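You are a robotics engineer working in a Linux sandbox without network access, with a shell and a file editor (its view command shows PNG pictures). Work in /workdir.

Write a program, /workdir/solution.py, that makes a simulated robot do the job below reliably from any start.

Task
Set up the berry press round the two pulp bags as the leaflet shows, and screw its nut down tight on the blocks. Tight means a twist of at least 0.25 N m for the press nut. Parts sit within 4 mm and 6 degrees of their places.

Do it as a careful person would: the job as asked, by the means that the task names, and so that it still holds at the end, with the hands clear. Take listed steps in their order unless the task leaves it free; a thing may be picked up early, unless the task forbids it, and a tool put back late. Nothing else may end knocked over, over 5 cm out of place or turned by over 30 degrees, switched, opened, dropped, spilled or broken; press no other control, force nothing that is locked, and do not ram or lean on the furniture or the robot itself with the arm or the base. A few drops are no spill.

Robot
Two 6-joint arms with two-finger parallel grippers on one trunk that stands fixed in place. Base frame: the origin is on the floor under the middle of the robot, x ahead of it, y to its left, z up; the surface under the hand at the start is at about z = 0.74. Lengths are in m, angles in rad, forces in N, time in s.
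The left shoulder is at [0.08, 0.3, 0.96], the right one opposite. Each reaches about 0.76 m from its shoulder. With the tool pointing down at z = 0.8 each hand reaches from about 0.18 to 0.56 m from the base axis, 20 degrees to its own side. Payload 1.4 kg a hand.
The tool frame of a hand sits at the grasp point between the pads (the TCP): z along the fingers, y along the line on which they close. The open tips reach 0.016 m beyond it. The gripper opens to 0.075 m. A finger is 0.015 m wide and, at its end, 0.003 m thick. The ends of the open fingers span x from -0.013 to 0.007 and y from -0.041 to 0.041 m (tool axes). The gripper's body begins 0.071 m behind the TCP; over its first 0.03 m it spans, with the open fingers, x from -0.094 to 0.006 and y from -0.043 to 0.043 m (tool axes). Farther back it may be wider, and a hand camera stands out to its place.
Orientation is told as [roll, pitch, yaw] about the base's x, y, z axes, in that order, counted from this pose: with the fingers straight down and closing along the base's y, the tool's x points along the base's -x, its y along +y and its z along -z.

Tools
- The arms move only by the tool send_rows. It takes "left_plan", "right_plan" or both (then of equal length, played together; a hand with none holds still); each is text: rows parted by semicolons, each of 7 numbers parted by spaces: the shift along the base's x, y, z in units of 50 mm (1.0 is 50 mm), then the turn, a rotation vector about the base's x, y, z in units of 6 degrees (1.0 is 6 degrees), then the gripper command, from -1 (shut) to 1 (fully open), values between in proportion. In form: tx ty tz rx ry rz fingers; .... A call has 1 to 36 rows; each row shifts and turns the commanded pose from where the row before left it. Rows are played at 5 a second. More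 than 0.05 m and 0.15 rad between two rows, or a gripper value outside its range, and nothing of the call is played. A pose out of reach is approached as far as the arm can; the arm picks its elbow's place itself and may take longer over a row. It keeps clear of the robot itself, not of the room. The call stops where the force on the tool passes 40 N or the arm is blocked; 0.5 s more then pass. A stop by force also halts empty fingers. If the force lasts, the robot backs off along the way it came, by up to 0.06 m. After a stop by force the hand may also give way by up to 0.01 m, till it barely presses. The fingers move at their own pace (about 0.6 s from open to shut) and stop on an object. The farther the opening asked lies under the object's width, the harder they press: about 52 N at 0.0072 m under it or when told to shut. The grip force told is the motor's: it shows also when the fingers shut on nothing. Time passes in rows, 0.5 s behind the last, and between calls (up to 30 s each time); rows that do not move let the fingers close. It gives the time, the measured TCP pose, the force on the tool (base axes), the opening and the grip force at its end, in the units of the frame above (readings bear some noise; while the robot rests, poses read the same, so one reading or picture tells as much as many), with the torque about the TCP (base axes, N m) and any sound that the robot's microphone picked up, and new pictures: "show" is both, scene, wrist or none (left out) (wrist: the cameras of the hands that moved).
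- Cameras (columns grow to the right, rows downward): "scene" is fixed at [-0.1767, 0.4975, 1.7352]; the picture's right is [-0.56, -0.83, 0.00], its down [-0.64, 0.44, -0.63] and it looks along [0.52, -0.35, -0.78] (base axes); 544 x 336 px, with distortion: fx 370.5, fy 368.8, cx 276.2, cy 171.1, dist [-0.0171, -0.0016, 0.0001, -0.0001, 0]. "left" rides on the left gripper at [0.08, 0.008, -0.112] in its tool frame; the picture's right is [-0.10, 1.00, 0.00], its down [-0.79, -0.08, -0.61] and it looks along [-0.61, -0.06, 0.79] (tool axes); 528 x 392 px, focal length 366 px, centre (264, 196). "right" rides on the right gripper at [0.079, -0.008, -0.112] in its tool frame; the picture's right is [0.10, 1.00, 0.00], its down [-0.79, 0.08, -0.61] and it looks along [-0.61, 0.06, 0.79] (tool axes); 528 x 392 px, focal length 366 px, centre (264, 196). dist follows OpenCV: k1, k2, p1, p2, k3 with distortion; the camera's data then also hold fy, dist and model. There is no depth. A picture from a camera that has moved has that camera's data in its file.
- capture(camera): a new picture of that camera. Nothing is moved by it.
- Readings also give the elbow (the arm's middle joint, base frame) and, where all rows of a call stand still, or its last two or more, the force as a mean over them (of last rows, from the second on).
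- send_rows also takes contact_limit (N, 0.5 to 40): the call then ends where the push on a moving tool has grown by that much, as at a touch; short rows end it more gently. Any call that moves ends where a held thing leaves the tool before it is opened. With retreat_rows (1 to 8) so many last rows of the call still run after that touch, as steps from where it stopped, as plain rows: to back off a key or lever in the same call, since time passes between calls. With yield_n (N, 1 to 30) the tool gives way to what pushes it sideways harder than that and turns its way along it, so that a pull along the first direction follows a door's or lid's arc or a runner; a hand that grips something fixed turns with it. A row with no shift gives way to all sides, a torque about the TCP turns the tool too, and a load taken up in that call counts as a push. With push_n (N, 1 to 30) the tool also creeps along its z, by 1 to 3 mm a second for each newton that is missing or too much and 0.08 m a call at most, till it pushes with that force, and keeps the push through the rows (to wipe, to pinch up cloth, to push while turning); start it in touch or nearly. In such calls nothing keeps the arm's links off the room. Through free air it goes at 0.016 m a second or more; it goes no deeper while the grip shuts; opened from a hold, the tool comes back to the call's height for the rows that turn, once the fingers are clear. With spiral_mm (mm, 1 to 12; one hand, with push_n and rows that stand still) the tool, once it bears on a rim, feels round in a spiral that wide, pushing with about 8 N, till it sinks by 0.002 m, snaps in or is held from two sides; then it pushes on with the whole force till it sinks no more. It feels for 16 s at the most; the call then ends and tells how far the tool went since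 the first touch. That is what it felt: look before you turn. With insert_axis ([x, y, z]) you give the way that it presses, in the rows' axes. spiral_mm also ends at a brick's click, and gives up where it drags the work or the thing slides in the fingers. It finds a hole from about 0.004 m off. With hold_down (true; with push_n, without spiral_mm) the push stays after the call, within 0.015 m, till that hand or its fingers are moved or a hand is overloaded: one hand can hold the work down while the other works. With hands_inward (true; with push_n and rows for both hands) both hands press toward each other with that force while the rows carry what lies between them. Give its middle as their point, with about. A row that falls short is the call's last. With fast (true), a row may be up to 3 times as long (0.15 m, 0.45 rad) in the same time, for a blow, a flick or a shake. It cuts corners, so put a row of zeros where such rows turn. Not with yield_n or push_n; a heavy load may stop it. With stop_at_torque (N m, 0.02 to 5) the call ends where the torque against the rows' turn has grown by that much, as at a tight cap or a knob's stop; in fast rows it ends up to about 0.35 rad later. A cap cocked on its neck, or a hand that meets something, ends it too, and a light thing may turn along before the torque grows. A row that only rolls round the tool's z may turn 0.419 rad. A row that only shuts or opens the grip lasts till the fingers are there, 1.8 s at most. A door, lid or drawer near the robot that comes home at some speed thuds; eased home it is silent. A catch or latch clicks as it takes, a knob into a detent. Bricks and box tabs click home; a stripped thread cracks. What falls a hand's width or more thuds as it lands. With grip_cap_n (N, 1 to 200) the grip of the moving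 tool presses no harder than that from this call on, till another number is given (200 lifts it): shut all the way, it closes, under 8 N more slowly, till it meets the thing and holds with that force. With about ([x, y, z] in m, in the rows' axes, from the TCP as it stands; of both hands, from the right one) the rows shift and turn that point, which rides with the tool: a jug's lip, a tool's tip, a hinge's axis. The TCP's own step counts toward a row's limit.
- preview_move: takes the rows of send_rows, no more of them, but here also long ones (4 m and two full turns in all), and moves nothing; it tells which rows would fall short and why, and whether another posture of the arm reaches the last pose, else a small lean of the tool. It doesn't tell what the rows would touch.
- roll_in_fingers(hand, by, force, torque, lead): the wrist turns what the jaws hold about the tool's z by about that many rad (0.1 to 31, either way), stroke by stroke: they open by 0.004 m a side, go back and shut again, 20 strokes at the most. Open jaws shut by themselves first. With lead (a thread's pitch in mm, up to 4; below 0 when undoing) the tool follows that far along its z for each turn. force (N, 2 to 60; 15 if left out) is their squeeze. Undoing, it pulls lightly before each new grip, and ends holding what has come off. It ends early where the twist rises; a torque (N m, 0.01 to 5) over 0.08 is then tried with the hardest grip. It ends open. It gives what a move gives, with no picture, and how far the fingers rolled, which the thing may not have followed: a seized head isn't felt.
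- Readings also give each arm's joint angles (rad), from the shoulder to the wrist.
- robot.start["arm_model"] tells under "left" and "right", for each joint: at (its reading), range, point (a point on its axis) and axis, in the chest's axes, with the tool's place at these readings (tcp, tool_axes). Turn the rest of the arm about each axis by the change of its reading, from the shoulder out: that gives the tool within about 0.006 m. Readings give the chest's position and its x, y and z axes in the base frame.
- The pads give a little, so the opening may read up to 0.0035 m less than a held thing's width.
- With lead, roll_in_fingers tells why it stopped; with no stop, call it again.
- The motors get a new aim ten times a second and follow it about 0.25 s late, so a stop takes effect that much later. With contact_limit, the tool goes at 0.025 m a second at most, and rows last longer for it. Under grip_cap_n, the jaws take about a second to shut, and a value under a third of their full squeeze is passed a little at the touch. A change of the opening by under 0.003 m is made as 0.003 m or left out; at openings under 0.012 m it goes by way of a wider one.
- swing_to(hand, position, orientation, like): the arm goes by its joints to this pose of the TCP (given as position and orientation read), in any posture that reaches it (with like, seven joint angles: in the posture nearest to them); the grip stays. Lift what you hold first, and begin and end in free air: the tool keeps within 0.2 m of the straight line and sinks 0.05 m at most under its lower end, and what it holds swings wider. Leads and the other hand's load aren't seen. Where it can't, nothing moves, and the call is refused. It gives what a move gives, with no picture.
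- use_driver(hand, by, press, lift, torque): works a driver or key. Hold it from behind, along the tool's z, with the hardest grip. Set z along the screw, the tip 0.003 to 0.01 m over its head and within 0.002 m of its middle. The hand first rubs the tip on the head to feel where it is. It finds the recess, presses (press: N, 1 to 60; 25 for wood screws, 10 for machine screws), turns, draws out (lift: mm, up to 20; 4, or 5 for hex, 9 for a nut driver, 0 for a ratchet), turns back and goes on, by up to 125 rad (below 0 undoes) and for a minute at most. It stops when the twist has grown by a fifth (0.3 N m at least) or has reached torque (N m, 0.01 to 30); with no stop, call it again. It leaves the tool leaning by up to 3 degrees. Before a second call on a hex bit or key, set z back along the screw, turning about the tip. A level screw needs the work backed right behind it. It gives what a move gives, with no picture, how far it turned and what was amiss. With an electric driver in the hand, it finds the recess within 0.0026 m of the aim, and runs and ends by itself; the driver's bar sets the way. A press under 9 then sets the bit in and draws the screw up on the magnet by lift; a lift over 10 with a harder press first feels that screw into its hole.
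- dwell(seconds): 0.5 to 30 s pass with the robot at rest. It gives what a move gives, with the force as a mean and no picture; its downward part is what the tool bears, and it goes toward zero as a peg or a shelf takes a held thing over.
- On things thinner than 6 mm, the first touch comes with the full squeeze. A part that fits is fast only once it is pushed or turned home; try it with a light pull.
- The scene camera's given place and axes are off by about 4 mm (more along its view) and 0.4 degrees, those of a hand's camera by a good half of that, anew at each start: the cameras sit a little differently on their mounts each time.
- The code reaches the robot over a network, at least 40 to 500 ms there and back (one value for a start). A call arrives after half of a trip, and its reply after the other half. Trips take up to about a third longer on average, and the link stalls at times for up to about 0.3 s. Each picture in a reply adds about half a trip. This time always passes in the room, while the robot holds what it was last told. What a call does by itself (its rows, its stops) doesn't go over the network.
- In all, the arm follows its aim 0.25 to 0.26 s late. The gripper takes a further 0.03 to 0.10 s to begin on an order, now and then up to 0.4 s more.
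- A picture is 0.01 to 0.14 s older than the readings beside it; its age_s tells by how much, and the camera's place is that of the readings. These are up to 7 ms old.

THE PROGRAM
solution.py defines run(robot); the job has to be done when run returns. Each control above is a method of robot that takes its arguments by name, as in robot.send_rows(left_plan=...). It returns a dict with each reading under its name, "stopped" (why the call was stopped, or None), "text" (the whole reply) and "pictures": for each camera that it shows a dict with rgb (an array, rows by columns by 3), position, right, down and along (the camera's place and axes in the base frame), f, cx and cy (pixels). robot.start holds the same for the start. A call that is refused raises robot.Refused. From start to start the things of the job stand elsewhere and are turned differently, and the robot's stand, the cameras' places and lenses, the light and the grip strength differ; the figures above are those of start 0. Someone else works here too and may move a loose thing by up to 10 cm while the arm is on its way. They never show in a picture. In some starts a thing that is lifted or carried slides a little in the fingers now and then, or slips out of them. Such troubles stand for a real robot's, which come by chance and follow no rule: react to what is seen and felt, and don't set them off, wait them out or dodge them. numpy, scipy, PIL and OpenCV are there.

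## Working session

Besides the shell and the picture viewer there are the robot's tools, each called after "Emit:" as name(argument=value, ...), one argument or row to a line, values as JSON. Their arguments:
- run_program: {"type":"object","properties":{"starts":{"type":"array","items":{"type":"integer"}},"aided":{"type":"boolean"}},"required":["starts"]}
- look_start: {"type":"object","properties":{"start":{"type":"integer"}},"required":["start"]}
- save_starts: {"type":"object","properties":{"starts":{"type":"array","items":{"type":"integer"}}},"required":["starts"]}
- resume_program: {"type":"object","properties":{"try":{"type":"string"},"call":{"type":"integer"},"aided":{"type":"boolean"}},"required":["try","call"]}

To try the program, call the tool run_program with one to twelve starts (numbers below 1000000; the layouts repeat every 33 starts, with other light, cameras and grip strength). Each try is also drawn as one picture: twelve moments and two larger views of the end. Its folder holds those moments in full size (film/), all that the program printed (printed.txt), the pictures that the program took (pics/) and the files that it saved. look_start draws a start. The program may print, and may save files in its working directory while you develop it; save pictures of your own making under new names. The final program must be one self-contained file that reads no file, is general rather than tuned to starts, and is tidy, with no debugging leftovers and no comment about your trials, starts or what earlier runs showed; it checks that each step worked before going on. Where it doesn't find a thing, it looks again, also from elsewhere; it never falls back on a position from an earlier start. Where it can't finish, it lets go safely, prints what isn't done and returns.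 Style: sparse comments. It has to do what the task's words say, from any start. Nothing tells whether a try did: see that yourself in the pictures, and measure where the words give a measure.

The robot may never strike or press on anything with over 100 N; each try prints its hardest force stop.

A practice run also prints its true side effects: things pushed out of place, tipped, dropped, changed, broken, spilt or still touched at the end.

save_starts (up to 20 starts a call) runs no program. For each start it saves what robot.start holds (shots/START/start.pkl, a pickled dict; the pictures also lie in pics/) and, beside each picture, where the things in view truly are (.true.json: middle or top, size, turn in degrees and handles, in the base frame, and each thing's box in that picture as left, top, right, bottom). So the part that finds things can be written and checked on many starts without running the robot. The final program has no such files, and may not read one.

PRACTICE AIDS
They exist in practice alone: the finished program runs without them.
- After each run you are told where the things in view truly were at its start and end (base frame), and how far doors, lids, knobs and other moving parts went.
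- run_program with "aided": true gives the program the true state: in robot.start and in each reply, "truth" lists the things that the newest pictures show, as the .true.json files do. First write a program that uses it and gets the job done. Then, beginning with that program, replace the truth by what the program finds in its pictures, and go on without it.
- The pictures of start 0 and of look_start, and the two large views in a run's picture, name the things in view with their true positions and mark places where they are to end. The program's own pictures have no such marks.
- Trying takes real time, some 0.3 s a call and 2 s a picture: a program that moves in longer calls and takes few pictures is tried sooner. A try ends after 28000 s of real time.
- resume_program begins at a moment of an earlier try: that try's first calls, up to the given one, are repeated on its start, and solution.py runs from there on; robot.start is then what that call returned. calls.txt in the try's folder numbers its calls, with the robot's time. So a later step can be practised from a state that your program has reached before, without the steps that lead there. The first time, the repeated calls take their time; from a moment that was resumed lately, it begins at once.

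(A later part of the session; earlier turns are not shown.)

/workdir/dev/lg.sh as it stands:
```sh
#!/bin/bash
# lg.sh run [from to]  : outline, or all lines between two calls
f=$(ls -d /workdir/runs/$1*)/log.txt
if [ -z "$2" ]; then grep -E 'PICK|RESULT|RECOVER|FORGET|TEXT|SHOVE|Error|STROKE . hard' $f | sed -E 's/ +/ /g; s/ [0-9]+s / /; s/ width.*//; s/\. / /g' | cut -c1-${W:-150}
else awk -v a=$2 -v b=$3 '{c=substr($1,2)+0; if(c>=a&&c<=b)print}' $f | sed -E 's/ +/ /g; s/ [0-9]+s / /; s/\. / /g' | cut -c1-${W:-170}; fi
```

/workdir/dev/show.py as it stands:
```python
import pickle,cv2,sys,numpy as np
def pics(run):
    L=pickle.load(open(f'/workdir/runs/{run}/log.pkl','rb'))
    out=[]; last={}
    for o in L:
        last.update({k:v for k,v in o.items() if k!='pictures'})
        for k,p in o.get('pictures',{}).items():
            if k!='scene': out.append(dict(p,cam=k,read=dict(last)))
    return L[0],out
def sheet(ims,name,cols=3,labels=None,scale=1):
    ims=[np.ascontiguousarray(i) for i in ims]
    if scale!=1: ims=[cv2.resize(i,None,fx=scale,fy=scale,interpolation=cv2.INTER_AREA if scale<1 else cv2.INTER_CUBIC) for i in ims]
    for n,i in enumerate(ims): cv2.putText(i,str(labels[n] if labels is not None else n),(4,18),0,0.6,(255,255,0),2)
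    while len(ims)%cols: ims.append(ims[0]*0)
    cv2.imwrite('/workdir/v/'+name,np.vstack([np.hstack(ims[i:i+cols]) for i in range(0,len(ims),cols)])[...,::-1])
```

View /workdir/v/a.png

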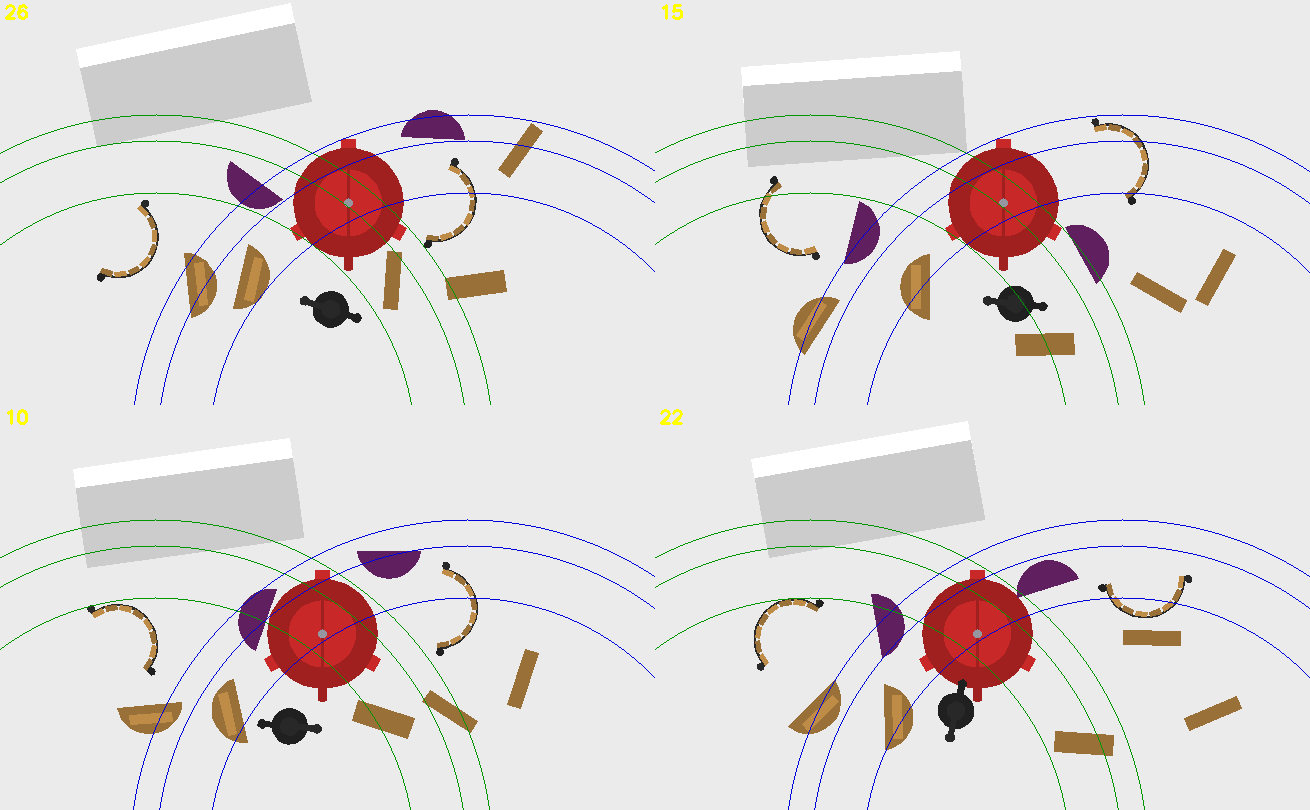

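Emit:
run_program(
  starts=[22,27,21,66],
)

```text
start 22: the program ran to its end; ended at 1053 s after 246 calls; force stops 0; side effects: none; picture: runs/024_start22/film.png
truly, at the start (base frame, m): pulp bag middle [0.603, -0.148, 0.771], turned 17.0 degrees; basket half middle [0.557, -0.346, 0.787], turned -174.0 degrees; brass staple middle [0.277, -0.258, 0.766], turned -94.0 degrees; half-round board middle [0.33, 0.131, 0.758], turned -89.0 degrees; press block middle [0.337, -0.473, 0.753], turned -67.0 degrees; pulp bag middle [0.51, 0.147, 0.771], turned -80.0 degrees; basket half middle [0.508, 0.362, 0.787], turned 47.0 degrees; brass staple middle [0.281, -0.192, 0.766], turned -94.0 degrees; half-round board middle [0.336, 0.28, 0.758], turned -135.0 degrees; press block middle [0.482, -0.356, 0.753], turned -91.0 degrees; press nut middle [0.342, 0.021, 0.758], turned 167.0 degrees; staple holder middle [0.279, -0.225, 0.754], turned -94.0 degrees; leaflet middle [0.768, 0.19, 0.873], turned -80.0 degrees
truly, at the end (base frame, m): pulp bag middle [0.512, -0.205, 0.766], turned -180.0 degrees; basket half middle [0.557, -0.346, 0.787], turned -174.0 degrees; brass staple middle [0.277, -0.258, 0.766], turned -94.0 degrees; half-round board middle [0.33, 0.131, 0.758], turned -89.0 degrees; press block middle [0.337, -0.473, 0.753], turned -67.0 degrees; pulp bag middle [0.492, -0.057, 0.816], turned -89.0 degrees; basket half middle [0.508, 0.362, 0.787], turned 47.0 degrees; brass staple middle [0.281, -0.192, 0.766], turned -94.0 degrees; half-round board middle [0.336, 0.28, 0.758], turned -135.0 degrees; press block middle [0.482, -0.356, 0.753], turned -91.0 degrees; press nut middle [0.342, 0.021, 0.758], turned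 167.0 degrees; staple holder middle [0.279, -0.225, 0.754], turned -94.0 degrees
Setback: the bag did not come along.
Setback: the bag did not come along.
Setback: the bag is not where it was.
Setback: the bag did not come along.
Setback: the bag did not come along.
Setback: the bag did not come along.
Setback: the bag did not come along.
Setback: the bag did not come along.
Setback: the bag did not come along.
Setback: the bag did not come along.
Setback: the bag did not come along.
Setback: the bag did not come along.
Setback: the bag is not where it was.
Not done: a bag is not in its place; a half is not in its place; a half is not in its place; a staple is not in its place; a staple is not in its place; a board is not in its place; a board is not in its place; a block is not in its place; a block is not in its place; a nut is not in its place; the nut is not tight.
misfits bag 0.56 | real 1306s

start 27: the program ran to its end; ended at 2002 s after 586 calls; force stops 0; side effects: none; picture: runs/024_start27/film.png
truly, at the start (base frame, m): pulp bag middle [0.683, -0.072, 0.771], turned 173.0 degrees; basket half middle [0.601, -0.373, 0.787], turned 6.0 degrees; brass staple middle [0.396, -0.111, 0.766], turned -74.0 degrees; half-round board middle [0.351, 0.229, 0.758], turned 27.0 degrees; press block middle [0.443, -0.402, 0.753], turned -15.0 degrees; pulp bag middle [0.486, 0.229, 0.771], turned 119.0 degrees; basket half middle [0.562, 0.345, 0.787], turned 87.0 degrees; brass staple middle [0.378, -0.048, 0.766], turned -74.0 degrees; half-round board middle [0.452, 0.468, 0.758], turned -110.0 degrees; press block middle [0.378, -0.222, 0.753], turned -105.0 degrees; press nut middle [0.393, 0.078, 0.758], turned -137.0 degrees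; staple holder middle [0.387, -0.079, 0.754], turned -74.0 degrees; leaflet middle [0.803, 0.337, 0.873], turned -87.0 degrees
truly, at the end (base frame, m): pulp bag middle [0.541, -0.007, 0.816], turned -88.0 degrees; basket half middle [0.542, -0.01, 0.827], turned -90.0 degrees; brass staple middle [0.458, 0.03, 0.857], turned -88.0 degrees; half-round board middle [0.539, 0.065, 0.865], turned 90.0 degrees; press block middle [0.517, 0.031, 0.896], turned 89.0 degrees; pulp bag middle [0.54, 0.064, 0.816], turned 88.0 degrees; basket half middle [0.542, 0.069, 0.827], turned 90.0 degrees; brass staple middle [0.625, 0.03, 0.857], turned -88.0 degrees; half-round board middle [0.54, -0.005, 0.865], turned -90.0 degrees; press block middle [0.564, 0.029, 0.896], turned -88.0 degrees; press nut middle [0.54, 0.03, 0.927], turned 177.0 degrees; staple holder middle [0.387, -0.08, 0.754], turned -74.0 degrees
Setback: the bag is not where it was.
Setback: the bag did not come along.
Setback: the bag did not come along.
Setback: the bag did not come along.
Setback: the bag did not come along.
Setback: the bag did not come along.
Setback: the bag doesn't go down.
Setback: the block is not where it was.
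The press is set up and its nut is tight.
misfits hal 0.54 hal 0.46 boa 0.28 boa 0.38 blo 0.36 nut 0.05 sta 0.21 sta 0.24 bag 0.67 bag 0.60 blo 0.41 | real 2486s

start 21: the program ran to its end; ended at 1930 s after 444 calls; force stops 1, the hardest at 40 N; side effects: press half0 is still touched; picture: runs/024_start21/film.png
truly, at the start (base frame, m): pulp bag middle [0.478, -0.204, 0.771], turned 103.0 degrees; basket half middle [0.595, -0.366, 0.787], turned 162.0 degrees; brass staple middle [0.323, -0.202, 0.766], turned -87.0 degrees; half-round board middle [0.422, 0.187, 0.758], turned 56.0 degrees; press block middle [0.426, -0.391, 0.753], turned 21.0 degrees; pulp bag middle [0.605, 0.18, 0.771], turned -69.0 degrees; basket half middle [0.541, 0.329, 0.787], turned 92.0 degrees; brass staple middle [0.319, -0.136, 0.766], turned -87.0 degrees; half-round board middle [0.367, 0.352, 0.758], turned 133.0 degrees; press block middle [0.75, -0.133, 0.753], turned 119.0 degrees; press nut middle [0.387, 0.039, 0.758], turned 52.0 degrees; staple holder middle [0.321, -0.169, 0.754], turned -87.0 degrees; leaflet middle [0.824, 0.276, 0.873], turned -79.0 degrees
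truly, at the end (base frame, m): pulp bag middle [0.545, 0.014, 0.816], turned 93.0 degrees; basket half middle [0.303, -0.31, 0.97], turned -56.0 degrees; brass staple middle [0.323, -0.202, 0.766], turned -87.0 degrees; half-round board middle [0.422, 0.187, 0.758], turned 56.0 degrees; press block middle [0.426, -0.391, 0.753], turned 21.0 degrees; pulp bag middle [0.541, -0.054, 0.816], turned -81.0 degrees; basket half middle [0.569, 0.017, 0.83], turned 67.0 degrees; brass staple middle [0.319, -0.136, 0.766], turned -87.0 degrees; half-round board middle [0.367, 0.352, 0.758], turned 133.0 degrees; press block middle [0.75, -0.133, 0.753], turned 119.0 degrees; press nut middle [0.387, 0.039, 0.758], turned 52.0 degrees; staple holder middle [0.321, -0.169, 0.754], turned -87.0 degrees
Setback: the right arm was stopped.
Setback: the right arm was stopped.
Setback: not found: half.
Setback: not found: half.
Setback: not found: half.
Setback: not found: half.
Setback: not found: half, staple.
Setback: not found: half, staple.
Setback: not found: half, staple.
Setback: not found: half, staple.
Setback: not found: half.
Setback: not found: half, staple.
Setback: not found: half.
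Not done: a half is not in its place; a half is not in its place; a staple is not in its place; a staple is not in its place; a board is not in its place; a board is not in its place; a block is not in its place; a block is not in its place; a nut is not in its place; the nut is not tight.
misfits bag 1.34 bag 1.52 | real 3223s

start 66: the program ran to its end; ended at 2030 s after 496 calls; force stops 0; side effects: none; picture: runs/024_start66/film.png
truly, at the start (base frame, m): pulp bag middle [0.599, -0.063, 0.771], turned -63.0 degrees; basket half middle [0.405, -0.395, 0.787], turned -22.0 degrees; brass staple middle [0.378, -0.218, 0.766], turned -86.0 degrees; half-round board middle [0.283, 0.182, 0.758], turned -121.0 degrees; press block middle [0.277, -0.225, 0.753], turned -76.0 degrees; pulp bag middle [0.565, 0.147, 0.771], turned 44.0 degrees; basket half middle [0.453, 0.357, 0.787], turned 7.0 degrees; brass staple middle [0.374, -0.152, 0.766], turned -86.0 degrees; half-round board middle [0.31, 0.388, 0.758], turned -17.0 degrees; press block middle [0.475, -0.201, 0.753], turned 152.0 degrees; press nut middle [0.332, 0.041, 0.758], turned -142.0 degrees; staple holder middle [0.376, -0.185, 0.754], turned -86.0 degrees; leaflet middle [0.769, 0.327, 0.873], turned -87.0 degrees
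truly, at the end (base frame, m): pulp bag middle [0.49, -0.006, 0.816], turned -88.0 degrees; basket half middle [0.491, -0.009, 0.827], turned -90.0 degrees; brass staple middle [0.407, 0.029, 0.857], turned -86.0 degrees; half-round board middle [0.25, 0.221, 0.759], turned -19.0 degrees; press block middle [0.277, -0.225, 0.753], turned -76.0 degrees; pulp bag middle [0.49, 0.067, 0.816], turned 88.0 degrees; basket half middle [0.49, 0.07, 0.827], turned 90.0 degrees; brass staple middle [0.574, 0.03, 0.857], turned -86.0 degrees; half-round board middle [0.489, -0.006, 0.865], turned -90.0 degrees; press block middle [0.475, -0.201, 0.753], turned 152.0 degrees; press nut middle [0.332, 0.041, 0.758], turned -142.0 degrees; staple holder middle [0.377, -0.185, 0.754], turned -85.0 degrees
Setback: the board slipped from the right hand.
Setback: not found: board.
Setback: not found: board.
Setback: not found: board.
Setback: not found: board.
Setback: not found: board.
Setback: not found: board.
Setback: not found: board.
Setback: not found: board.
Setback: not found: board.
Setback: not found: board.
Setback: not found: board.
Setback: not found: board.
Not done: a board is not in its place; a block is not in its place; a block is not in its place; a nut is not in its place; the nut is not tight.
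misfits bag 0.55 bag 0.45 hal 0.41 hal 0.06 boa 0.29 sta 0.27 sta 0.38 | real 2572s
```

```bash
cd /workdir; dev/lg.sh 024_start22 | head -60; dev/lg.sh 024_start22 36 62 | grep -v trial
```

```text
c0 RECOVER 
c22 PICK bag(504,155,771 y-78 l0) left grip [ 34 -34 50.] tilt 49
c41 RESULT bag [-1.5 -1.2 0.8|0.2 0.7 1.3] misfit 0.36
c41 SHOVE bag(603,-138,771 y18 l0)
c48 FORGET bag(363,-138,771 y18 l0)
c48 RECOVER the bag did not come along
c55 FORGET bag(488,-50,816 y-88 l0)
c55 PICK bag(465,-45,816 y-95 l0) left grip [ 34 -34 50.] tilt 49
c74 RESULT bag [0.5 -1.1 0.7|0.1 0.7 0.6] misfit 0.46
c74 SHOVE bag(560,-151,766 y-160 l91)
c79 SHOVED True bag(521,-170,766 y-164 l91)
c79 SHOVE bag(521,-170,766 y-164 l91)
c84 FORGET bag(491,-196,766 y-164 l91)
c84 RECOVER the bag did not come along
c92 SHOVE bag(550,-168,766 y-26 l92)
c97 SHOVED True bag(582,-171,766 y-32 l91)
c97 SHOVE bag(582,-171,766 y-32 l91)
c99 FORGET bag(587,-173,766 y-35 l91)
c99 RECOVER the bag is not where it was
c108 SHOVE bag(551,-168,766 y-9 l93)
c113 FORGET bag(591,-146,766 y-11 l93)
c113 RECOVER the bag did not come along
c120 SHOVE bag(550,-167,766 y-145 l91)
c125 SHOVED True bag(516,-175,766 y-148 l91)
c125 SHOVE bag(516,-175,766 y-148 l91)
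c130 FORGET bag(482,-207,766 y-150 l91)
c130 RECOVER the bag did not come along
c137 SHOVE bag(543,-179,766 y-173 l91)
c142 FORGET bag(507,-182,766 y-175 l91)
c142 RECOVER the bag did not come along
c149 SHOVE bag(537,-181,766 y-169 l91)
c154 SHOVED True bag(499,-191,766 y-155 l90)
c154 SHOVE bag(499,-191,766 y-155 l90)
c160 FORGET bag(395,-250,766 y-156 l91)
c160 RECOVER the bag did not come along
c168 SHOVE bag(524,-189,766 y-154 l91)
c174 SHOVED True bag(491,-196,766 y-131 l90)
c174 SHOVE bag(491,-196,766 y-131 l90)
c179 FORGET bag(401,-245,766 y-136 l90)
c179 RECOVER the bag did not come along
c187 SHOVE bag(520,-192,766 y-2 l93)
c192 FORGET bag(578,-177,766 y-5 l93)
c192 RECOVER the bag did not come along
c199 SHOVE bag(520,-192,766 y-5 l93)
c204 FORGET bag(578,-177,766 y-2 l93)
c204 RECOVER the bag did not come along
c211 SHOVE bag(521,-192,766 y-18 l93)
c217 FORGET bag(552,-161,766 y-15 l92)
c217 RECOVER the bag did not come along
c224 SHOVE bag(521,-191,766 y-3 l93)
c229 FORGET bag(579,-176,766 y-6 l93)
c229 RECOVER the bag did not come along
c236 SHOVE bag(524,-190,766 y-140 l90)
c242 SHOVED True bag(486,-202,766 y-137 l90)
c242 SHOVE bag(486,-202,766 y-137 l90)
c244 FORGET bag(481,-202,766 y-134 l90)
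c36 move l 4 [-0.1 -0.7 1.2|0.2 -0.1 -0.2] F [-2 0 3.] op 49.3
c37 see lr bag n124 e0.50 c0.80 [0.3 0.2 0.0|-0.1 -0.1 -0.2] BAD:half
c37 see lr bag n120 e0.50 c0.81 [0.8 0.4 -0.0|-0.3 0.1 -0.4] BAD:half
c37 let go [0.0 0.0 1.4|0.1 -0.2 0.0]
c38 move l 1 [-0.1 -0.3 -0.2|0.1 -0.3 -0.2] F [-4 4 1.] op 49.3
c40 move l 4 [-0.7 -0.2 -4.2|0.4 0.4 -0.2] F [ 1 -0 -2.] op 58.2
c41 see lr bag n107 e0.61 c0.82 [-1.2 -0.2 0.8|0.2 0.7 1.2] 
c41 RESULT bag [-1.5 -1.2 0.8|0.2 0.7 1.3] misfit 0.36
c41 SHOVE bag(603,-138,771 y18 l0)
c42 move l 3 [0.4 1.0 0.7|0.3 -0.0 -0.4] F [ 4 -0 2.] op 58.2
c43 move r 1 [-0.2 1.0 2.1|0.4 -0.0 0.0] F [-1 -1 1.] op 0.0
c43 see r bag n119 e0.84 c0.95 [0.6 -0.1 -0.0|-0.0 -0.0 -0.1] 
c44 move r 4 [-0.9 0.2 0.8|0.3 0.1 0.1] F [1 1 2.] op 0.0
c45 move r 4 [-1.0 -1.6 0.5|-0.3 0.0 -0.1] F [5 2 7.] op 0.0
c47 move r 9 [-0.3 0.9 -1.4|-0.1 0.0 0.0] F [ 4 2 -2.] op 0.0
c48 move r 4 [-0.9 0.1 -1.0|-0.3 0.4 0.2] F [ 0 -0 -3.] op 0.0
c48 see r bag n102 e0.00 c0.00 [0.0 0.0 0.0|0.0 0.0 0.0] BAD:bag BAD:bag
c48 FORGET bag(363,-138,771 y18 l0)
c48 RECOVER the bag did not come along
c48 SURVEY
c49 move r 1 [-1.3 -1.1 0.1|-0.4 0.1 -0.1] F [ 0 0 -2.] op 0.0
c55 FORGET bag(488,-50,816 y-88 l0)
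c55 FOUND [ 0.22 -0.625 0.94 0.59 ] press(483,-12,836 y1 l0) leaflet(762,203,873 y-78 l0) half(559,-337,787 y-173 l0) half(499,371,788 y48 l0) holder(279,-222,755 y-92 l0
c55 PICK bag(465,-45,816 y-95 l0) left grip [ 34 -34 50.] tilt 49 width 47.2
c56 move r 1 [0.7 -2.1 -0.2|-0.3 0.1 0.1] F [-3 2 -3.] op 0.0
c57 move l 1 [-0.6 0.3 -0.8|0.0 0.1 -0.1] F [-4 5 1.] op 67.0
c57 see l bag n104 e0.69 c0.91 [-1.4 -0.4 0.3|0.3 0.5 0.0] 
c58 move l 4 [-0.5 -1.0 -0.7|0.1 0.2 -0.3] F [-0 2 2.] op 67.0
c58 see l bag n139 e0.54 c0.84 [-1.0 0.4 0.2|0.2 0.0 0.1] 
c60 move l 4 [0.6 -1.7 -0.4|0.2 -0.0 -0.3] F [ 2 -0 -7.] op 49.4
c60 see l bag n124 e0.60 c0.85 [-2.3 0.6 1.0|0.1 -0.0 1.9] 
c60 see l bag n122 e0.60 c0.85 [-2.9 0.2 2.1|0.5 0.1 1.8] 
c60 PUT bag -1 [ 0.487 -0.013 0.785] cost 0.0
c61 move l 2 [-2.3 0.2 2.2|-0.3 0.3 0.1] F [-5 7 -2.] op 49.4
c61 see l bag n124 e0.59 c0.84 [-0.6 -0.0 0.7|0.2 -0.0 0.3] 
c61 see l bag n123 e0.58 c0.85 [-1.0 -0.2 1.5|0.4 0.1 0.3] 
c62 move r 1 [-0.1 -0.6 -1.3|-0.1 -0.3 -0.1] F [-8 0 -0.] op 0.0
```

```bash
cd /workdir; dev/lg.sh 024_start27 | head -50; cat dev/ov.py dev/off.py
```

```text
c0 RECOVER 
c14 PICK bag(484,235,771 y119 l0) right grip [34 34 50.] tilt 49
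c16 FORGET bag(484,235,771 y119 l0)
c16 RECOVER the bag is not where it was
c32 PICK bag(535,214,771 y111 l0) left grip [34 34 50.] tilt 49
c51 RESULT bag [-1.9 -1.1 -0.5|1.1 0.1 -1.9] misfit 0.47
c51 SHOVE bag(685,-63,771 y174 l0)
c57 FORGET bag(516,-234,771 y173 l0)
c57 RECOVER the bag did not come along
c73 SHOVE bag(684,-63,771 y174 l0)
c83 FORGET bag(516,-230,771 y174 l0)
c83 RECOVER the bag did not come along
c99 SHOVE bag(684,-63,771 y174 l0)
c105 FORGET bag(516,-235,771 y174 l0)
c105 RECOVER the bag did not come along
c121 SHOVE bag(684,-63,771 y174 l0)
c127 FORGET bag(513,-233,771 y173 l0)
c127 RECOVER the bag did not come along
c143 SHOVE bag(683,-63,771 y174 l0)
c150 FORGET bag(510,-238,771 y-179 l0)
c150 RECOVER the bag did not come along
c165 PICK bag(509,-226,771 y-177 l1) right grip [36 -6 51.] tilt 7
c181 RESULT bag [0.3 0.2 0.4|-0.1 1.1 -0.2] stop
c181 PICK bag(503,-236,772 y-91 l1) right grip [ 35 -26 50.] tilt 49
c207 RECOVER the bag doesn't go down
c219 RESULT bag [-1.0 0.4 -0.6|-1.2 0.4 1.5] stop
c236 PICK bag(517,-137,771 y-86 l1) left grip [ 35 -26 50.] tilt 49
c258 RESULT bag [-0.4 -1.0 1.2|0.5 0.4 0.9] misfit 0.40
c258 PICK half(558,354,788 y87 l0) left grip [69 16 98.] tilt 21
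c279 RESULT half [1.5 -0.9 0.4|-0.1 -0.1 0.0] misfit 0.43
c279 PICK half(609,-364,788 y6 l0) right grip [58 41 98.] tilt 35
c298 RESULT half [0.6 -1.1 0.8|-0.2 -0.3 -0.1] stop
c298 PICK half(511,-273,789 y-16 l0) right grip [ 69 -16 98.] tilt 28
c316 RESULT half [1.8 0.6 0.3|-0.1 -0.1 0.1] misfit 0.50
c316 PICK staple(380,-43,766 y105 l0) left grip [ 0 1 48.] tilt 48
c334 RESULT staple [1.2 0.3 -0.1|-0.1 0.0 0.1] misfit 0.32
c334 PICK staple(398,-106,766 y106 l1) left grip [ 0 6 50.] tilt 24
c354 RESULT staple [-1.1 0.3 0.1|0.0 0.0 0.2] misfit 0.27
c354 PICK board(349,234,758 y27 l0) left grip [34 13 33.] tilt 56
c373 RESULT board [-0.4 -0.1 0.1|-0.3 -0.5 -0.0] misfit 0.14
c373 PICK board(447,475,758 y-109 l0) left grip [ 34 -13 33.] tilt 56
c393 RESULT board [-0.0 0.9 -0.1|-0.3 -0.4 0.0] misfit 0.26
c393 PICK block(382,-217,753 y-104 l0) left grip [-30 0 26.] tilt 56
c397 FORGET block(382,-217,753 y-104 l0)
c397 RECOVER the block is not where it was
c413 PICK block(382,-217,753 y-104 l1) left grip [-30 0 28.] tilt 35
c436 RESULT block [0.2 -0.9 0.2|0.3 -1.2 2.5] misfit 0.46
c436 PICK block(450,-397,754 y166 l1) right grip [29 0 28.] tilt 42
c455 RESULT block [1.2 0.7 0.2|-0.0 -1.0 -0.1] misfit 0.31
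c455 PICK nut(394,83,758 y43 l0) left grip [-2 0 27.] tilt 42
import sys,cv2,glob
sys.path.insert(0,'/workdir/dev')
from show import sheet
# ov.py run cols scale crop(x0,y0,x1,y1|all) names...
run=glob.glob('/workdir/runs/'+sys.argv[1]+'*')[0]; cols=int(sys.argv[2]); sc=float(sys.argv[3]); crop=None if sys.argv[4]=='all' else list(map(int,sys.argv[4].split(',')))
ims=[];lab=[]
for n in sys.argv[5:]:
    raw=n.endswith('!'); n=n.rstrip('!'); k=int(n[:-1]); side='left' if n[-1]=='l' else 'right'
    f=f'{run}/ov/{k:03d}_{side}_raw.jpg' if raw else f'{run}/ov/{k:03d}_{side}.jpg'
    im=cv2.imread(f)
    if im is None: print('no',f); continue
    im=im[...,::-1]
    if raw: im=(255*(im/255.)**0.75).astype('uint8')
    if crop: im=im[crop[1]:crop[3],crop[0]:crop[2]]
    ims.append(im); lab.append(n)
sheet(ims,'a.png',cols,lab,sc)
exec(open('/workdir/dev/dbg.py').read())
def offline(run, call):
    run=glob.glob('/workdir/runs/'+run+'*')[0]
    class R: pass
    r=R(); r.start=pickle.load(open(run+'/start.pkl','rb')); r.Refused=Exception
    os.makedirs('/tmp/off',exist_ok=True); os.chdir('/tmp/off')
    j=Dbg(r); j.load(run+'/st/%03d.pkl'%call,False); j.run=run; j.mot=pickle.load(open(run+'/mot.pkl','rb')); os.chdir('/workdir')
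    for a in j.arms: j.driver.shot(a,r.start['pictures'][a.side])
    return j
def lows(j,arm,q,op):
    for (sh,T),n in zip(arm.bodies(q,op),'fa fb palm cam wrist fore upper'.split()):
        P=apply(T,sh.probes); near=min((sh2.distance(apply(inv(S),P),0.05).min(),k) for k,(sh2,S) in enumerate(j.planner.obstacles()))
        print(n,'low %.1f'%((P[:,2].min()-TABLE)*1e3),'near %.1f'%(near[0]*1e3),(j.scene.things+[None])[near[1]] and j.scene.things[near[1]].kind,end=' | ')
    print()
def stance(j,n):
    for m in j.mot:
        if m['n']<=n: j.arms[m['side']=='right'].q=m['q']
def shot_at(j,n,side,op=None):
    stance(j,n); arm=j.arms[side=='right']
    if op is not None: arm.opening=op
    pic=dict(pickle.load(open(j.run+'/start.pkl','rb'))['pictures'][side]); pic['rgb']=cv2.imread(j.run+'/ov/%03d_%s_raw.jpg'%(n,side))[...,::-1].copy()
    j.driver.shot(arm,pic); j.driver.shot(arm,pic)
    return j.driver.shot(arm,pic)
def zoom(j,sh,t,z,size=440):
    u,v=sh.view.project(apply(inv(sh.arm.eye(sh.stance[sh.arm][0])),t.middle()))
    return cv2.getRectSubPix(picture(j.scene,sh,z),(size,size),(u*z,v*z))
```

```bash
cd /workdir; dev/lg.sh 024_start27 51 165 | grep -A8 'SHOVE' | grep -v -E 'trial|SURVEY|RECOVER|FORGET'; ls runs/024_start27/ov | head -150 | tr '\n' ' ' | sed 's/[0-9]*_[a-z]*_raw.jpg //g'
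```

```text
c51 SHOVE bag(685,-63,771 y174 l0)
c52 move l 1 [1.8 1.8 -0.8|0.6 -0.4 0.0] F [3 0 0.] op 58.2
c53 move r 3 [0.5 -2.2 1.9|-0.1 -0.1 -0.2] F [-3 -1 2.] op 0.0
c53 see r bag n174 e0.65 c0.93 [0.7 -1.9 -0.0|-0.0 0.1 -0.8] 
c54 move r 4 [-0.5 0.6 0.2|-0.1 0.2 0.3] F [-10 -2 4.] op 0.0
c56 move r 9 [-0.2 0.2 -1.7|-0.3 0.3 -0.0] F [ 4 0 -3.] op 0.0
c57 move r 4 [-0.8 0.4 -0.7|0.0 -0.2 0.1] F [ 0 1 -4.] op 0.0
c57 see r bag n155 e0.00 c0.00 [0.0 0.0 0.0|0.0 0.0 0.0] BAD:bag
--
c73 SHOVE bag(684,-63,771 y174 l0)
c74 move l 1 [0.3 1.0 -1.5|0.1 0.1 -0.0] F [-3 -2 -3.] op 0.0
c76 move r 3 [-0.1 -0.7 0.8|-0.2 0.3 0.1] F [-9 -4 1.] op 0.0
c76 see r bag n146 e0.67 c0.94 [1.8 2.9 -0.1|0.1 0.0 -0.0] 
c77 move r 4 [1.5 0.4 2.5|-0.0 -0.4 0.1] F [-12 -6 0.] op 0.0
c78 move r 4 [2.0 0.2 3.7|0.1 -0.4 0.0] F [-12 -6 1.] op 0.0
c79 move r 4 [1.2 -0.3 2.0|0.0 -0.3 -0.0] F [3 1 2.] op 0.0
c80 move r 4 [1.0 -0.7 0.7|-0.1 -0.3 -0.1] F [-1 -0 3.] op 0.0
c82 move r 9 [-3.9 -1.8 -3.8|-0.1 0.8 -0.1] F [ 4 2 -3.] op 0.0
--
c99 SHOVE bag(684,-63,771 y174 l0)
c100 move l 1 [-1.0 0.5 -0.6|-0.0 0.4 0.1] F [2 0 0.] op 0.0
c101 move r 1 [0.2 -1.2 1.5|-0.2 -0.3 -0.1] F [-6 -2 1.] op 0.0
c101 see r bag n92 e0.77 c0.94 [1.8 -2.5 0.0|-0.0 0.0 -0.0] 
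c102 move r 4 [1.0 0.1 2.1|-0.0 -0.3 -0.1] F [-1 1 3.] op 0.0
c104 move r 9 [-0.9 -1.6 -1.8|0.0 0.2 0.0] F [ 4 1 -4.] op 0.0
c105 move r 4 [-0.3 -0.9 -0.9|-0.1 -0.2 -0.3] F [ 1 -1 -4.] op 0.0
c105 see r bag n124 e0.00 c0.00 [0.0 0.0 0.0|0.0 0.0 0.0] BAD:bag
--
c121 SHOVE bag(684,-63,771 y174 l0)
c122 move l 1 [-0.8 1.0 -0.8|-0.2 0.4 0.0] F [ 3 -0 1.] op 0.0
c123 move r 1 [-0.7 -0.4 0.6|-0.1 0.4 -0.0] F [-10 -5 2.] op 0.0
c123 see r bag n102 e0.83 c0.95 [-1.6 -0.9 0.1|-0.1 0.2 -1.6] 
c124 move r 4 [0.0 -0.1 1.1|-0.2 -0.1 0.1] F [-3 -1 3.] op 0.0
c126 move r 9 [-2.0 -0.4 -3.6|-0.4 0.2 0.2] F [ 3 2 -4.] op 0.0
c127 move r 4 [-0.0 -0.2 -1.6|0.1 -0.2 0.0] F [-0 0 -4.] op 0.0
c127 see r bag n91 e0.02 c0.00 [0.0 0.0 0.0|0.0 0.0 0.0] BAD:bag
--
c143 SHOVE bag(683,-63,771 y174 l0)
c144 move l 1 [0.5 -0.0 -0.1|0.1 0.4 -0.1] F [-3 -1 -4.] op 0.0
c145 move r 1 [-1.1 -1.6 0.7|-0.3 0.4 0.1] F [-12 -4 0.] op 0.0
c145 see r bag n86 e0.78 c0.93 [0.6 -2.4 0.0|-0.1 0.1 -2.1] 
c146 move r 4 [1.9 -0.0 1.9|0.2 -0.2 0.1] F [-13 -5 2.] op 0.0
c147 move r 4 [0.4 0.0 1.8|0.2 -0.2 0.2] F [-2 -1 2.] op 0.0
c149 move r 9 [23.0 9.0 23.6|2.2 -7.5 1.1] F [5 2 3.] op 0.0
c150 move r 4 [-0.6 0.7 -1.3|0.1 0.2 0.1] F [-0 0 -4.] op 0.0
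c150 see r bag n13 e0.74 c0.85 [-4.0 1.1 -0.0|-0.0 -0.0 8.0] 
016_right.jpg 024_left.jpg 024_right.jpg 034_left.jpg 036_left.jpg 039_left.jpg 040_left.jpg 042_left.jpg 042_right.jpg 044_left.jpg 044_right.jpg 047_left.jpg 047_right.jpg 051_left.jpg 051_right.jpg 053_right.jpg 057_right.jpg 065_left.jpg 065_right.jpg 076_right.jpg 083_right.jpg 091_left.jpg 091_right.jpg 101_right.jpg 105_right.jpg 113_left.jpg 113_right.jpg 123_right.jpg 127_right.jpg 135_left.jpg 135_right.jpg 145_right.jpg 150_right.jpg 157_left.jpg 157_right.jpg 167_right.jpg 168_right.jpg 170_right.jpg 171_right.jpg 173_left.jpg 173_right.jpg 175_left.jpg 175_right.jpg 177_left.jpg 177_right.jpg 181_left.jpg 181_right.jpg 183_right.jpg 185_right.jpg 188_right.jpg 189_right.jpg 191_left.jpg 191_right.jpg 193_left.jpg 193_right.jpg 196_left.jpg 196_right.jpg 198_left.jpg 198_right.jpg 201_left.jpg 201_right.jpg 203_left.jpg 203_right.jpg 207_left.jpg 207_right.jpg 209_right.jpg 211_left.jpg 211_right.jpg 213_left.jpg 213_right.jpg 215_left.jpg 215_right.jpg 219_left.jpg 219_right.jpg 238_left.jpg 
```

```bash
cd /workdir; dev/lg.sh 024_start66 | head -32 | tail -22; dev/lg.sh 024_start21 | head -24
```

```text
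c102 RESULT half [-0.0 -0.3 0.1|0.0 -0.1 -0.2] misfit 0.09
c102 PICK half(416,-391,788 y-21 l0) right grip [ 69 -16 98.] tilt 21
c120 RESULT half [0.6 0.7 0.4|-0.1 0.0 0.1] misfit 0.29
c120 PICK staple(381,-148,766 y93 l0) left grip [ 0 1 49.] tilt 40
c139 RESULT staple [1.0 0.2 -0.0|-0.2 -0.0 -0.5] misfit 0.26
c139 PICK staple(386,-214,766 y94 l0) right grip [ 0 6 50.] tilt 20
c157 RESULT staple [0.1 -0.9 -0.1|0.2 -0.1 0.6] misfit 0.26
c157 PICK board(312,392,758 y-16 l0) left grip [ 34 -23 40.] tilt 42
c182 RESULT board [-0.9 -0.2 -0.1|-0.1 -0.3 -0.2] misfit 0.29
c182 PICK board(287,185,758 y-120 l0) left grip [34 -5 34.] tilt 0
c199 RESULT board [0.9 -1.6 0.4|-0.1 -0.6 -0.5] stop
c199 PICK board(309,183,758 y-174 l0) right grip [34 23 40.] tilt 42
c207 TEXT ['stopped in row 6 (right hand): the held thing left the tool; the commanded pose is now the measured one']
c207 FORGET board(392,217,924 y157 l7)
c207 RECOVER the board slipped from the right hand
c230 RECOVER the board slipped from the right hand
c254 RECOVER the board slipped from the right hand
c278 RECOVER the board slipped from the right hand
c302 RECOVER the board slipped from the right hand
c326 RECOVER the board slipped from the right hand
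c350 RECOVER the board slipped from the right hand
c374 RECOVER the board slipped from the right hand
c0 RECOVER 
c6 PICK bag(471,-208,771 y102 l0) right grip [34 34 50.] tilt 49
c24 RESULT bag [-1.1 -0.7 0.3|0.5 0.5 -1.9] misfit 0.33
c24 PICK bag(600,178,771 y-69 l0) left grip [ 35 -26 50.] tilt 49
c44 RESULT bag [-1.2 -1.7 0.5|-0.6 1.3 -0.8] misfit 0.49
c44 PICK half(521,327,788 y109 l0) left grip [69 16 98.] tilt 21
c62 RESULT half [0.3 -1.3 0.5|0.1 -0.0 -0.1] misfit 0.37
c62 PICK half(588,-369,788 y161 l0) right grip [61 36 98.] tilt 28
c83 TEXT ['stopped in row 9 (right hand): the force on the tool passed its limit at 40 N (the readings are from after the stop); the commanded pose is
c83 RECOVER the right arm was stopped
c99 RESULT half [-0.1 1.5 -0.5|-0.5 -0.1 0.1] stop
c107 PICK half(511,-177,787 y-99 l0) right grip [ 69 -16 98.] tilt 21
c141 RESULT half [-6.3 -17.3 -0.0|-0.0 -0.1 -7.0] misfit 5.11
c141 PICK half(523,-81,827 y-97 l0) right grip [ 69 -16 98.] tilt 21
c178 TEXT ['stopped in row 9 (right hand): the held thing left the tool; the commanded pose is now the measured one']
c178 RECOVER the right arm was stopped
c186 FORGET half(540,-89,827 y-90 l0)
c186 FORGET half(537,16,828 y90 l0)
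c202 RECOVER the right arm was stopped
c226 RECOVER the right arm was stopped
c250 RECOVER the right arm was stopped
c274 RECOVER the right arm was stopped
c298 FORGET staple(318,-205,766 y-86 l0)
c298 RECOVER the right arm was stopped
```

```bash
cd /workdir; dev/lg.sh 024_start21 62 100 | grep -v trial | cut -c1-120; python dev/ov.py 024_start21 3 0.8 all 75r 77r 77l 80r 80l 82r; ls runs/024_start21/ov | grep -v raw | awk -F_ '$1>60 && $1<190' | sed 's/.jpg//; s/_left/l/; s/_right/r/' | tr '\n' ' '
```

```text
c62 see lr half n352 e0.67 c0.81 [0.5 -0.3 0.5|0.1 -0.0 -0.1] 
c62 RESULT half [0.3 -1.3 0.5|0.1 -0.0 -0.1] misfit 0.37
c62 PICK half(588,-369,788 y161 l0) right grip [61 36 98.] tilt 28 width 8.6
c63 move l 1 [0.2 -0.6 2.6|-0.3 -0.1 -0.2] F [ 4 -1 2.] op 17.7
c64 move r 1 [0.4 -1.8 0.9|-0.2 -0.1 0.1] F [0 0 2.] op 29.0
c64 see r half n254 e0.75 c0.89 [-0.8 -1.4 0.0|-0.0 0.0 0.2] 
c65 move r 4 [0.6 -0.2 -0.3|0.1 -0.1 0.0] F [0 0 3.] op 29.0
c65 see r half n549 e0.69 c0.89 [-0.1 -0.1 0.0|-0.0 0.0 0.0] 
c67 move r 4 [-1.3 0.8 -2.5|0.0 0.3 0.0] F [-0 -0 -5.] op 8.7
c67 see r half n511 e0.70 c0.90 [-0.2 0.0 0.2|0.1 -0.1 0.4] 
c67 see r half n510 e0.70 c0.90 [-0.2 -0.0 0.2|0.2 -0.1 0.4] 
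c67 PUT half -1 [ 0.534 -0.023 0.78 ] cost 0.0
c68 move r 2 [-1.4 -3.9 0.4|-1.2 0.2 -0.3] F [ 5 -0 0.] op 8.7
c68 see r half n514 e0.71 c0.90 [0.5 -0.2 -0.1|0.1 0.3 -0.1] 
c68 see r half n515 e0.71 c0.90 [0.5 -0.3 -0.0|0.2 0.3 -0.2] 
c69 move l 1 [0.7 -0.0 -1.0|0.2 -0.1 0.1] F [-4 6 -2.] op 0.0
c70 see rl half n659 e0.70 c0.91 [-0.4 0.1 -0.1|-0.0 -0.2 0.1] 
c70 see rl half n664 e0.69 c0.91 [-0.5 0.1 -0.2|-0.1 -0.3 0.1] 
c71 move r 4 [3.0 -11.4 8.0|-2.1 -0.9 -1.0] F [ 2 -5 13.] op 8.6
c72 see rl half n628 e0.69 c0.87 [-0.5 0.2 -0.1|-0.1 -0.3 0.1] BAD:half
c72 see rl half n624 e0.68 c0.87 [-0.6 0.3 -0.7|-0.2 -0.3 0.2] BAD:half
c73 move r 4 [3.8 -12.5 8.3|-2.3 -1.4 -1.2] F [-1 -9 16.] op 8.7
c74 move r 4 [3.3 -13.0 5.1|-3.2 -1.3 -1.4] F [ -1 -10 18.] op 8.7
c75 move r 4 [3.7 -12.6 3.9|-3.7 -1.4 -1.6] F [ -3 -11 19.] op 8.6
c76 move r 4 [4.4 -15.9 7.9|-3.9 -1.9 -1.9] F [ -4 -14 27.] op 8.8
c77 see rl half n504 e0.48 c0.81 [-1.4 0.5 0.9|-0.3 -1.0 0.0] BAD:bag BAD:half
c77 see rl half n599 e0.42 c0.70 [-6.7 2.5 -0.8|-1.7 -4.1 0.6] BAD:half
c77 see rl half n596 e0.44 c0.72 [-7.0 2.6 -1.3|-2.1 -4.2 0.9] BAD:half
c78 move r 4 [7.0 -11.2 3.9|-3.2 -2.1 -1.9] F [ -6 -11 18.] op 8.7
c79 see rl half n598 e0.61 c0.79 [-4.7 0.5 1.6|-0.3 -3.0 0.1] BAD:half
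c79 see rl half n607 e0.63 c0.81 [-6.1 1.3 0.3|-0.8 -3.9 0.4] BAD:half
c80 move r 4 [8.4 -11.0 4.6|-2.8 -2.5 -1.8] F [ -4 -11 21.] op 8.7
c81 move r 4 [8.5 -11.3 4.2|-3.4 -2.6 -1.9] F [ -1 -10 22.] op 8.7
c82 move r 4 [8.3 -11.9 2.7|-3.6 -2.2 -2.0] F [ -2 -11 23.] op 8.7
c83 TEXT ['stopped in row 9 (right hand): the force on the tool passed its limit at 40 N (the readings are from after th
c83 RECOVER the right arm was stopped
c84 move r 4 [-3.3 9.1 -24.9|-0.3 1.8 0.2] F [ 2 -1 -5.] op 8.6
c84 PUT half None [ 0.518 -0.139 0.74 ] cost 0.0
c85 move r 2 [-5.3 10.9 -11.8|1.6 1.5 0.9] F [ 9 4 -2.] op 8.6
c85 see r half n496 e0.37 c0.78 [0.4 -0.1 -0.1|0.1 0.2 0.1] 
c85 see r half n521 e0.68 c0.90 [5.3 -0.7 -4.1|0.5 4.2 0.2] 
c86 move l 1 [-1.6 -0.6 0.6|0.0 -0.9 -0.4] F [-6 6 -2.] op 0.0
c87 see rl half n661 e0.72 c0.90 [-0.2 0.3 1.3|0.1 -0.1 -0.1] 
c88 move r 4 [-3.2 4.1 -4.8|0.6 1.3 0.2] F [ 8 1 -2.] op 8.6
c89 see rl half n688 e0.74 c0.90 [0.1 -0.2 -0.3|0.1 0.1 -0.0] BAD:half
c90 move r 4 [-3.5 1.9 -3.3|0.6 0.7 0.2] F [-1 1 -5.] op 8.6
c91 move r 4 [-1.7 2.6 -2.1|0.4 0.2 0.2] F [-3 -1 -5.] op 8.6
c92 move r 4 [0.5 1.7 0.6|0.2 -0.0 0.0] F [-5 -1 -4.] op 8.6
c93 move r 4 [0.5 1.0 1.1|0.2 -0.1 -0.1] F [0 0 1.] op 8.6
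c94 see rl half n615 e0.73 c0.90 [0.0 -0.1 -0.2|0.0 0.0 0.0] 
c95 move r 4 [0.2 0.9 0.0|0.2 -0.0 0.1] F [-2 0 -0.] op 8.6
c95 let go [0.0 0.0 0.3|0.2 -0.0 0.0]
c96 move r 1 [-0.5 0.3 -0.4|-0.1 0.1 0.0] F [ 2 0 -1.] op 8.6
c98 move r 4 [-0.6 0.8 -1.1|-0.0 -0.0 0.1] F [ 3 -0 -2.] op 17.5
c99 see rl half n628 e0.75 c0.90 [-0.3 0.3 -0.5|-0.5 -0.1 0.0] 
c99 RESULT half [-0.1 1.5 -0.5|-0.5 -0.1 0.1] stop
c99 SURVEY
c100 move l 1 [-2.8 2.2 1.0|0.3 0.2 -0.1] F [-0 -1 -1.] op 0.0
no /workdir/runs/024_start21/ov/075_right.jpg
no /workdir/runs/024_start21/ov/080_right.jpg
no /workdir/runs/024_start21/ov/080_left.jpg
no /workdir/runs/024_start21/ov/082_right.jpg
062l 062r 064r 065r 067r 068r 070l 070r 072l 072r 077l 077r 079l 079r 085r 087l 087r 089l 089r 094l 094r 099l 099r 109r 112r 115r 116r 118l 118r 120l 120r 125l 125r 127l 127r 132l 132r 139l 139r 140r 141l 143r 145r 148r 149r 151l 151r 153l 153r 158l 158r 160l 160r 165l 165r 167l 167r 172l 172r 186l 186r [ WARN:0@0.010] global loadsave.cpp:275 findDecoder imread_('/workdir/runs/024_start21/ov/075_right.jpg'): can't open/read file: check file path/integrity
[ WARN:0@0.014] global loadsave.cpp:275 findDecoder imread_('/workdir/runs/024_start21/ov/080_right.jpg'): can't open/read file: check file path/integrity
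[ WARN:0@0.014] global loadsave.cpp:275 findDecoder imread_('/workdir/runs/024_start21/ov/080_left.jpg'): can't open/read file: check file path/integrity
[ WARN:0@0.014] global loadsave.cpp:275 findDecoder imread_('/workdir/runs/024_start21/ov/082_right.jpg'): can't open/read file: check file path/integrity
```

```bash
cd /workdir; python dev/ov.py 024_start21 3 0.8 all 62l 62r 68r 70l 70r 72l
```

```text
(no output)
```

View /workdir/v/a.png

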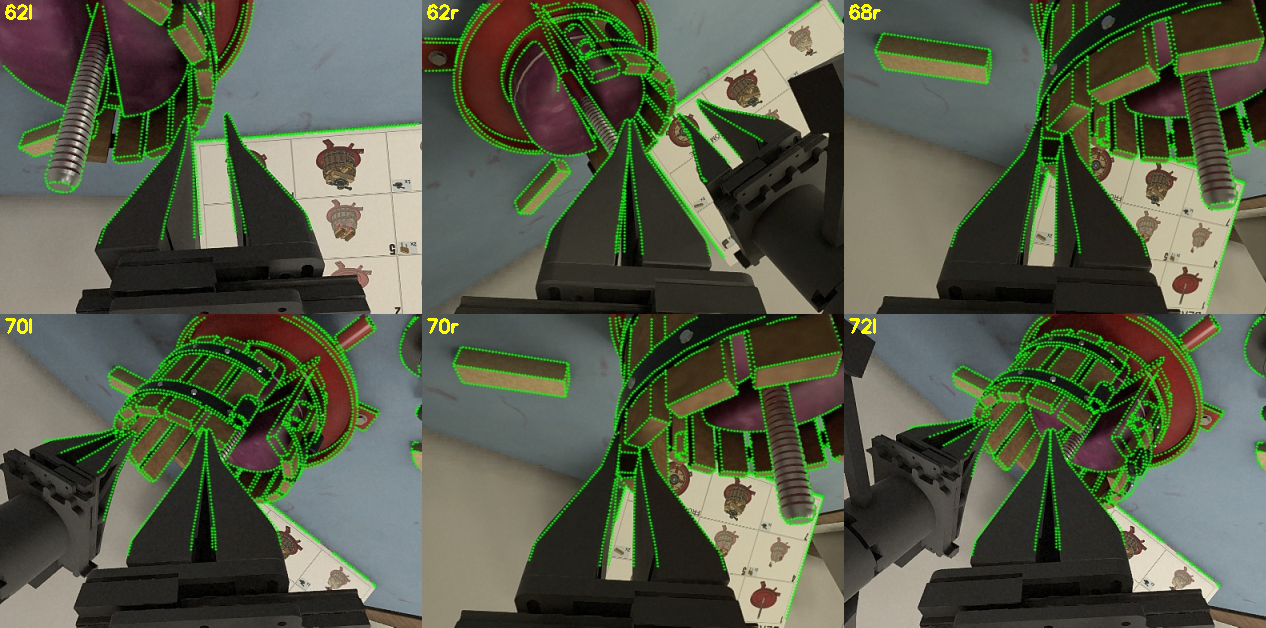

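```bash
cd /workdir; python dev/ov.py 024_start21 3 1.35 130,0,440,260 70l 72l 77l 70l! 72l! 77l!; dev/lg.sh 024_start21 44 62 | cut -c1-110
```

```text
c44 move r 1 [0.2 -0.2 -0.6|0.0 0.2 0.1] F [9 1 0.] op 0.0
c44 see r bag n119 e0.52 c0.81 [-1.4 0.1 0.4|0.1 -0.2 0.3] 
c44 RESULT bag [-1.2 -1.7 0.5|-0.6 1.3 -0.8] misfit 0.49
c44 PICK half(521,327,788 y109 l0) left grip [69 16 98.] tilt 21 width 8.6
c45 move r 1 [-2.0 0.2 0.9|0.0 0.4 0.2] F [ 4 -1 3.] op 0.0
c46 move l 3 [-0.9 1.8 1.2|0.2 -0.0 -0.1] F [-0 -1 2.] op 29.0
c46 see l half n405 e0.71 c0.87 [-0.6 -2.3 -0.0|0.1 -0.1 3.9] 
c47 move l 4 [0.1 0.2 -0.4|0.4 0.0 -0.3] F [ 6 2 -1.] op 29.0
c48 move l 4 [1.0 0.1 0.6|0.1 -0.1 -0.1] F [-1 0 2.] op 29.0
c48 see l half n637 e0.58 c0.70 [-0.0 0.0 -0.0|0.0 -0.0 0.1] 
c50 move l 4 [-2.0 -0.0 -0.9|-0.0 0.6 0.1] F [ 0 0 -5.] op 8.7
c50 see l half n631 e0.59 c0.70 [-0.3 -0.2 0.3|-0.0 -0.1 -0.3] 
c50 see l half n630 e0.59 c0.70 [-0.3 -0.2 0.3|0.0 -0.1 -0.3] 
c50 PUT half 1 [ 0.534 -0.023 0.78 ] cost 0.0
c51 move l 2 [-0.9 0.3 0.5|-0.4 -0.1 0.2] F [ 1 -0 -0.] op 8.7
c51 see l half n617 e0.57 c0.69 [0.2 0.0 -0.0|-0.0 0.1 0.0] 
c51 see l half n619 e0.57 c0.69 [0.3 0.1 -0.0|-0.0 0.1 0.0] 
c52 move r 1 [0.1 2.4 1.3|0.2 -0.1 -0.0] F [-3 -1 0.] op 0.0
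c53 see lr half n612 e0.57 c0.68 [0.1 0.1 0.0|-0.0 0.0 -0.0] 
c53 see lr half n618 e0.57 c0.69 [0.2 0.1 0.0|-0.1 0.0 -0.0] 
c54 move l 4 [-0.9 -1.9 0.7|-0.1 0.0 -0.0] F [ 1 -0 0.] op 8.7
c55 see lr half n553 e0.54 c0.66 [-0.0 0.0 0.0|-0.0 0.0 -0.0] 
c55 see lr half n546 e0.54 c0.66 [-0.1 0.1 0.1|-0.1 -0.0 -0.0] 
c56 move l 4 [0.5 -0.4 1.1|-0.1 -0.1 0.2] F [-6 3 -4.] op 8.7
c57 move l 4 [0.0 0.0 0.5|-0.2 0.1 -0.0] F [ 5 -3 5.] op 8.7
c58 see lr half n535 e0.55 c0.65 [-0.2 -0.1 -0.1|0.1 -0.1 -0.0] 
c58 see lr half n536 e0.55 c0.65 [-0.1 -0.3 -0.2|0.2 -0.1 -0.1] 
c58 let go [0.0 0.0 1.1|-0.3 0.0 -0.0]
c59 move l 1 [0.3 0.7 0.3|-0.1 -0.0 0.0] F [ 2 -2 2.] op 8.7
c61 move l 4 [0.9 -0.1 -2.9|-0.0 0.2 -0.1] F [-5 3 -2.] op 17.7
c62 see lr half n352 e0.67 c0.81 [0.5 -0.3 0.5|0.1 -0.0 -0.1] 
c62 RESULT half [0.3 -1.3 0.5|0.1 -0.0 -0.1] misfit 0.37
c62 PICK half(588,-369,788 y161 l0) right grip [61 36 98.] tilt 28 width 8.6
```

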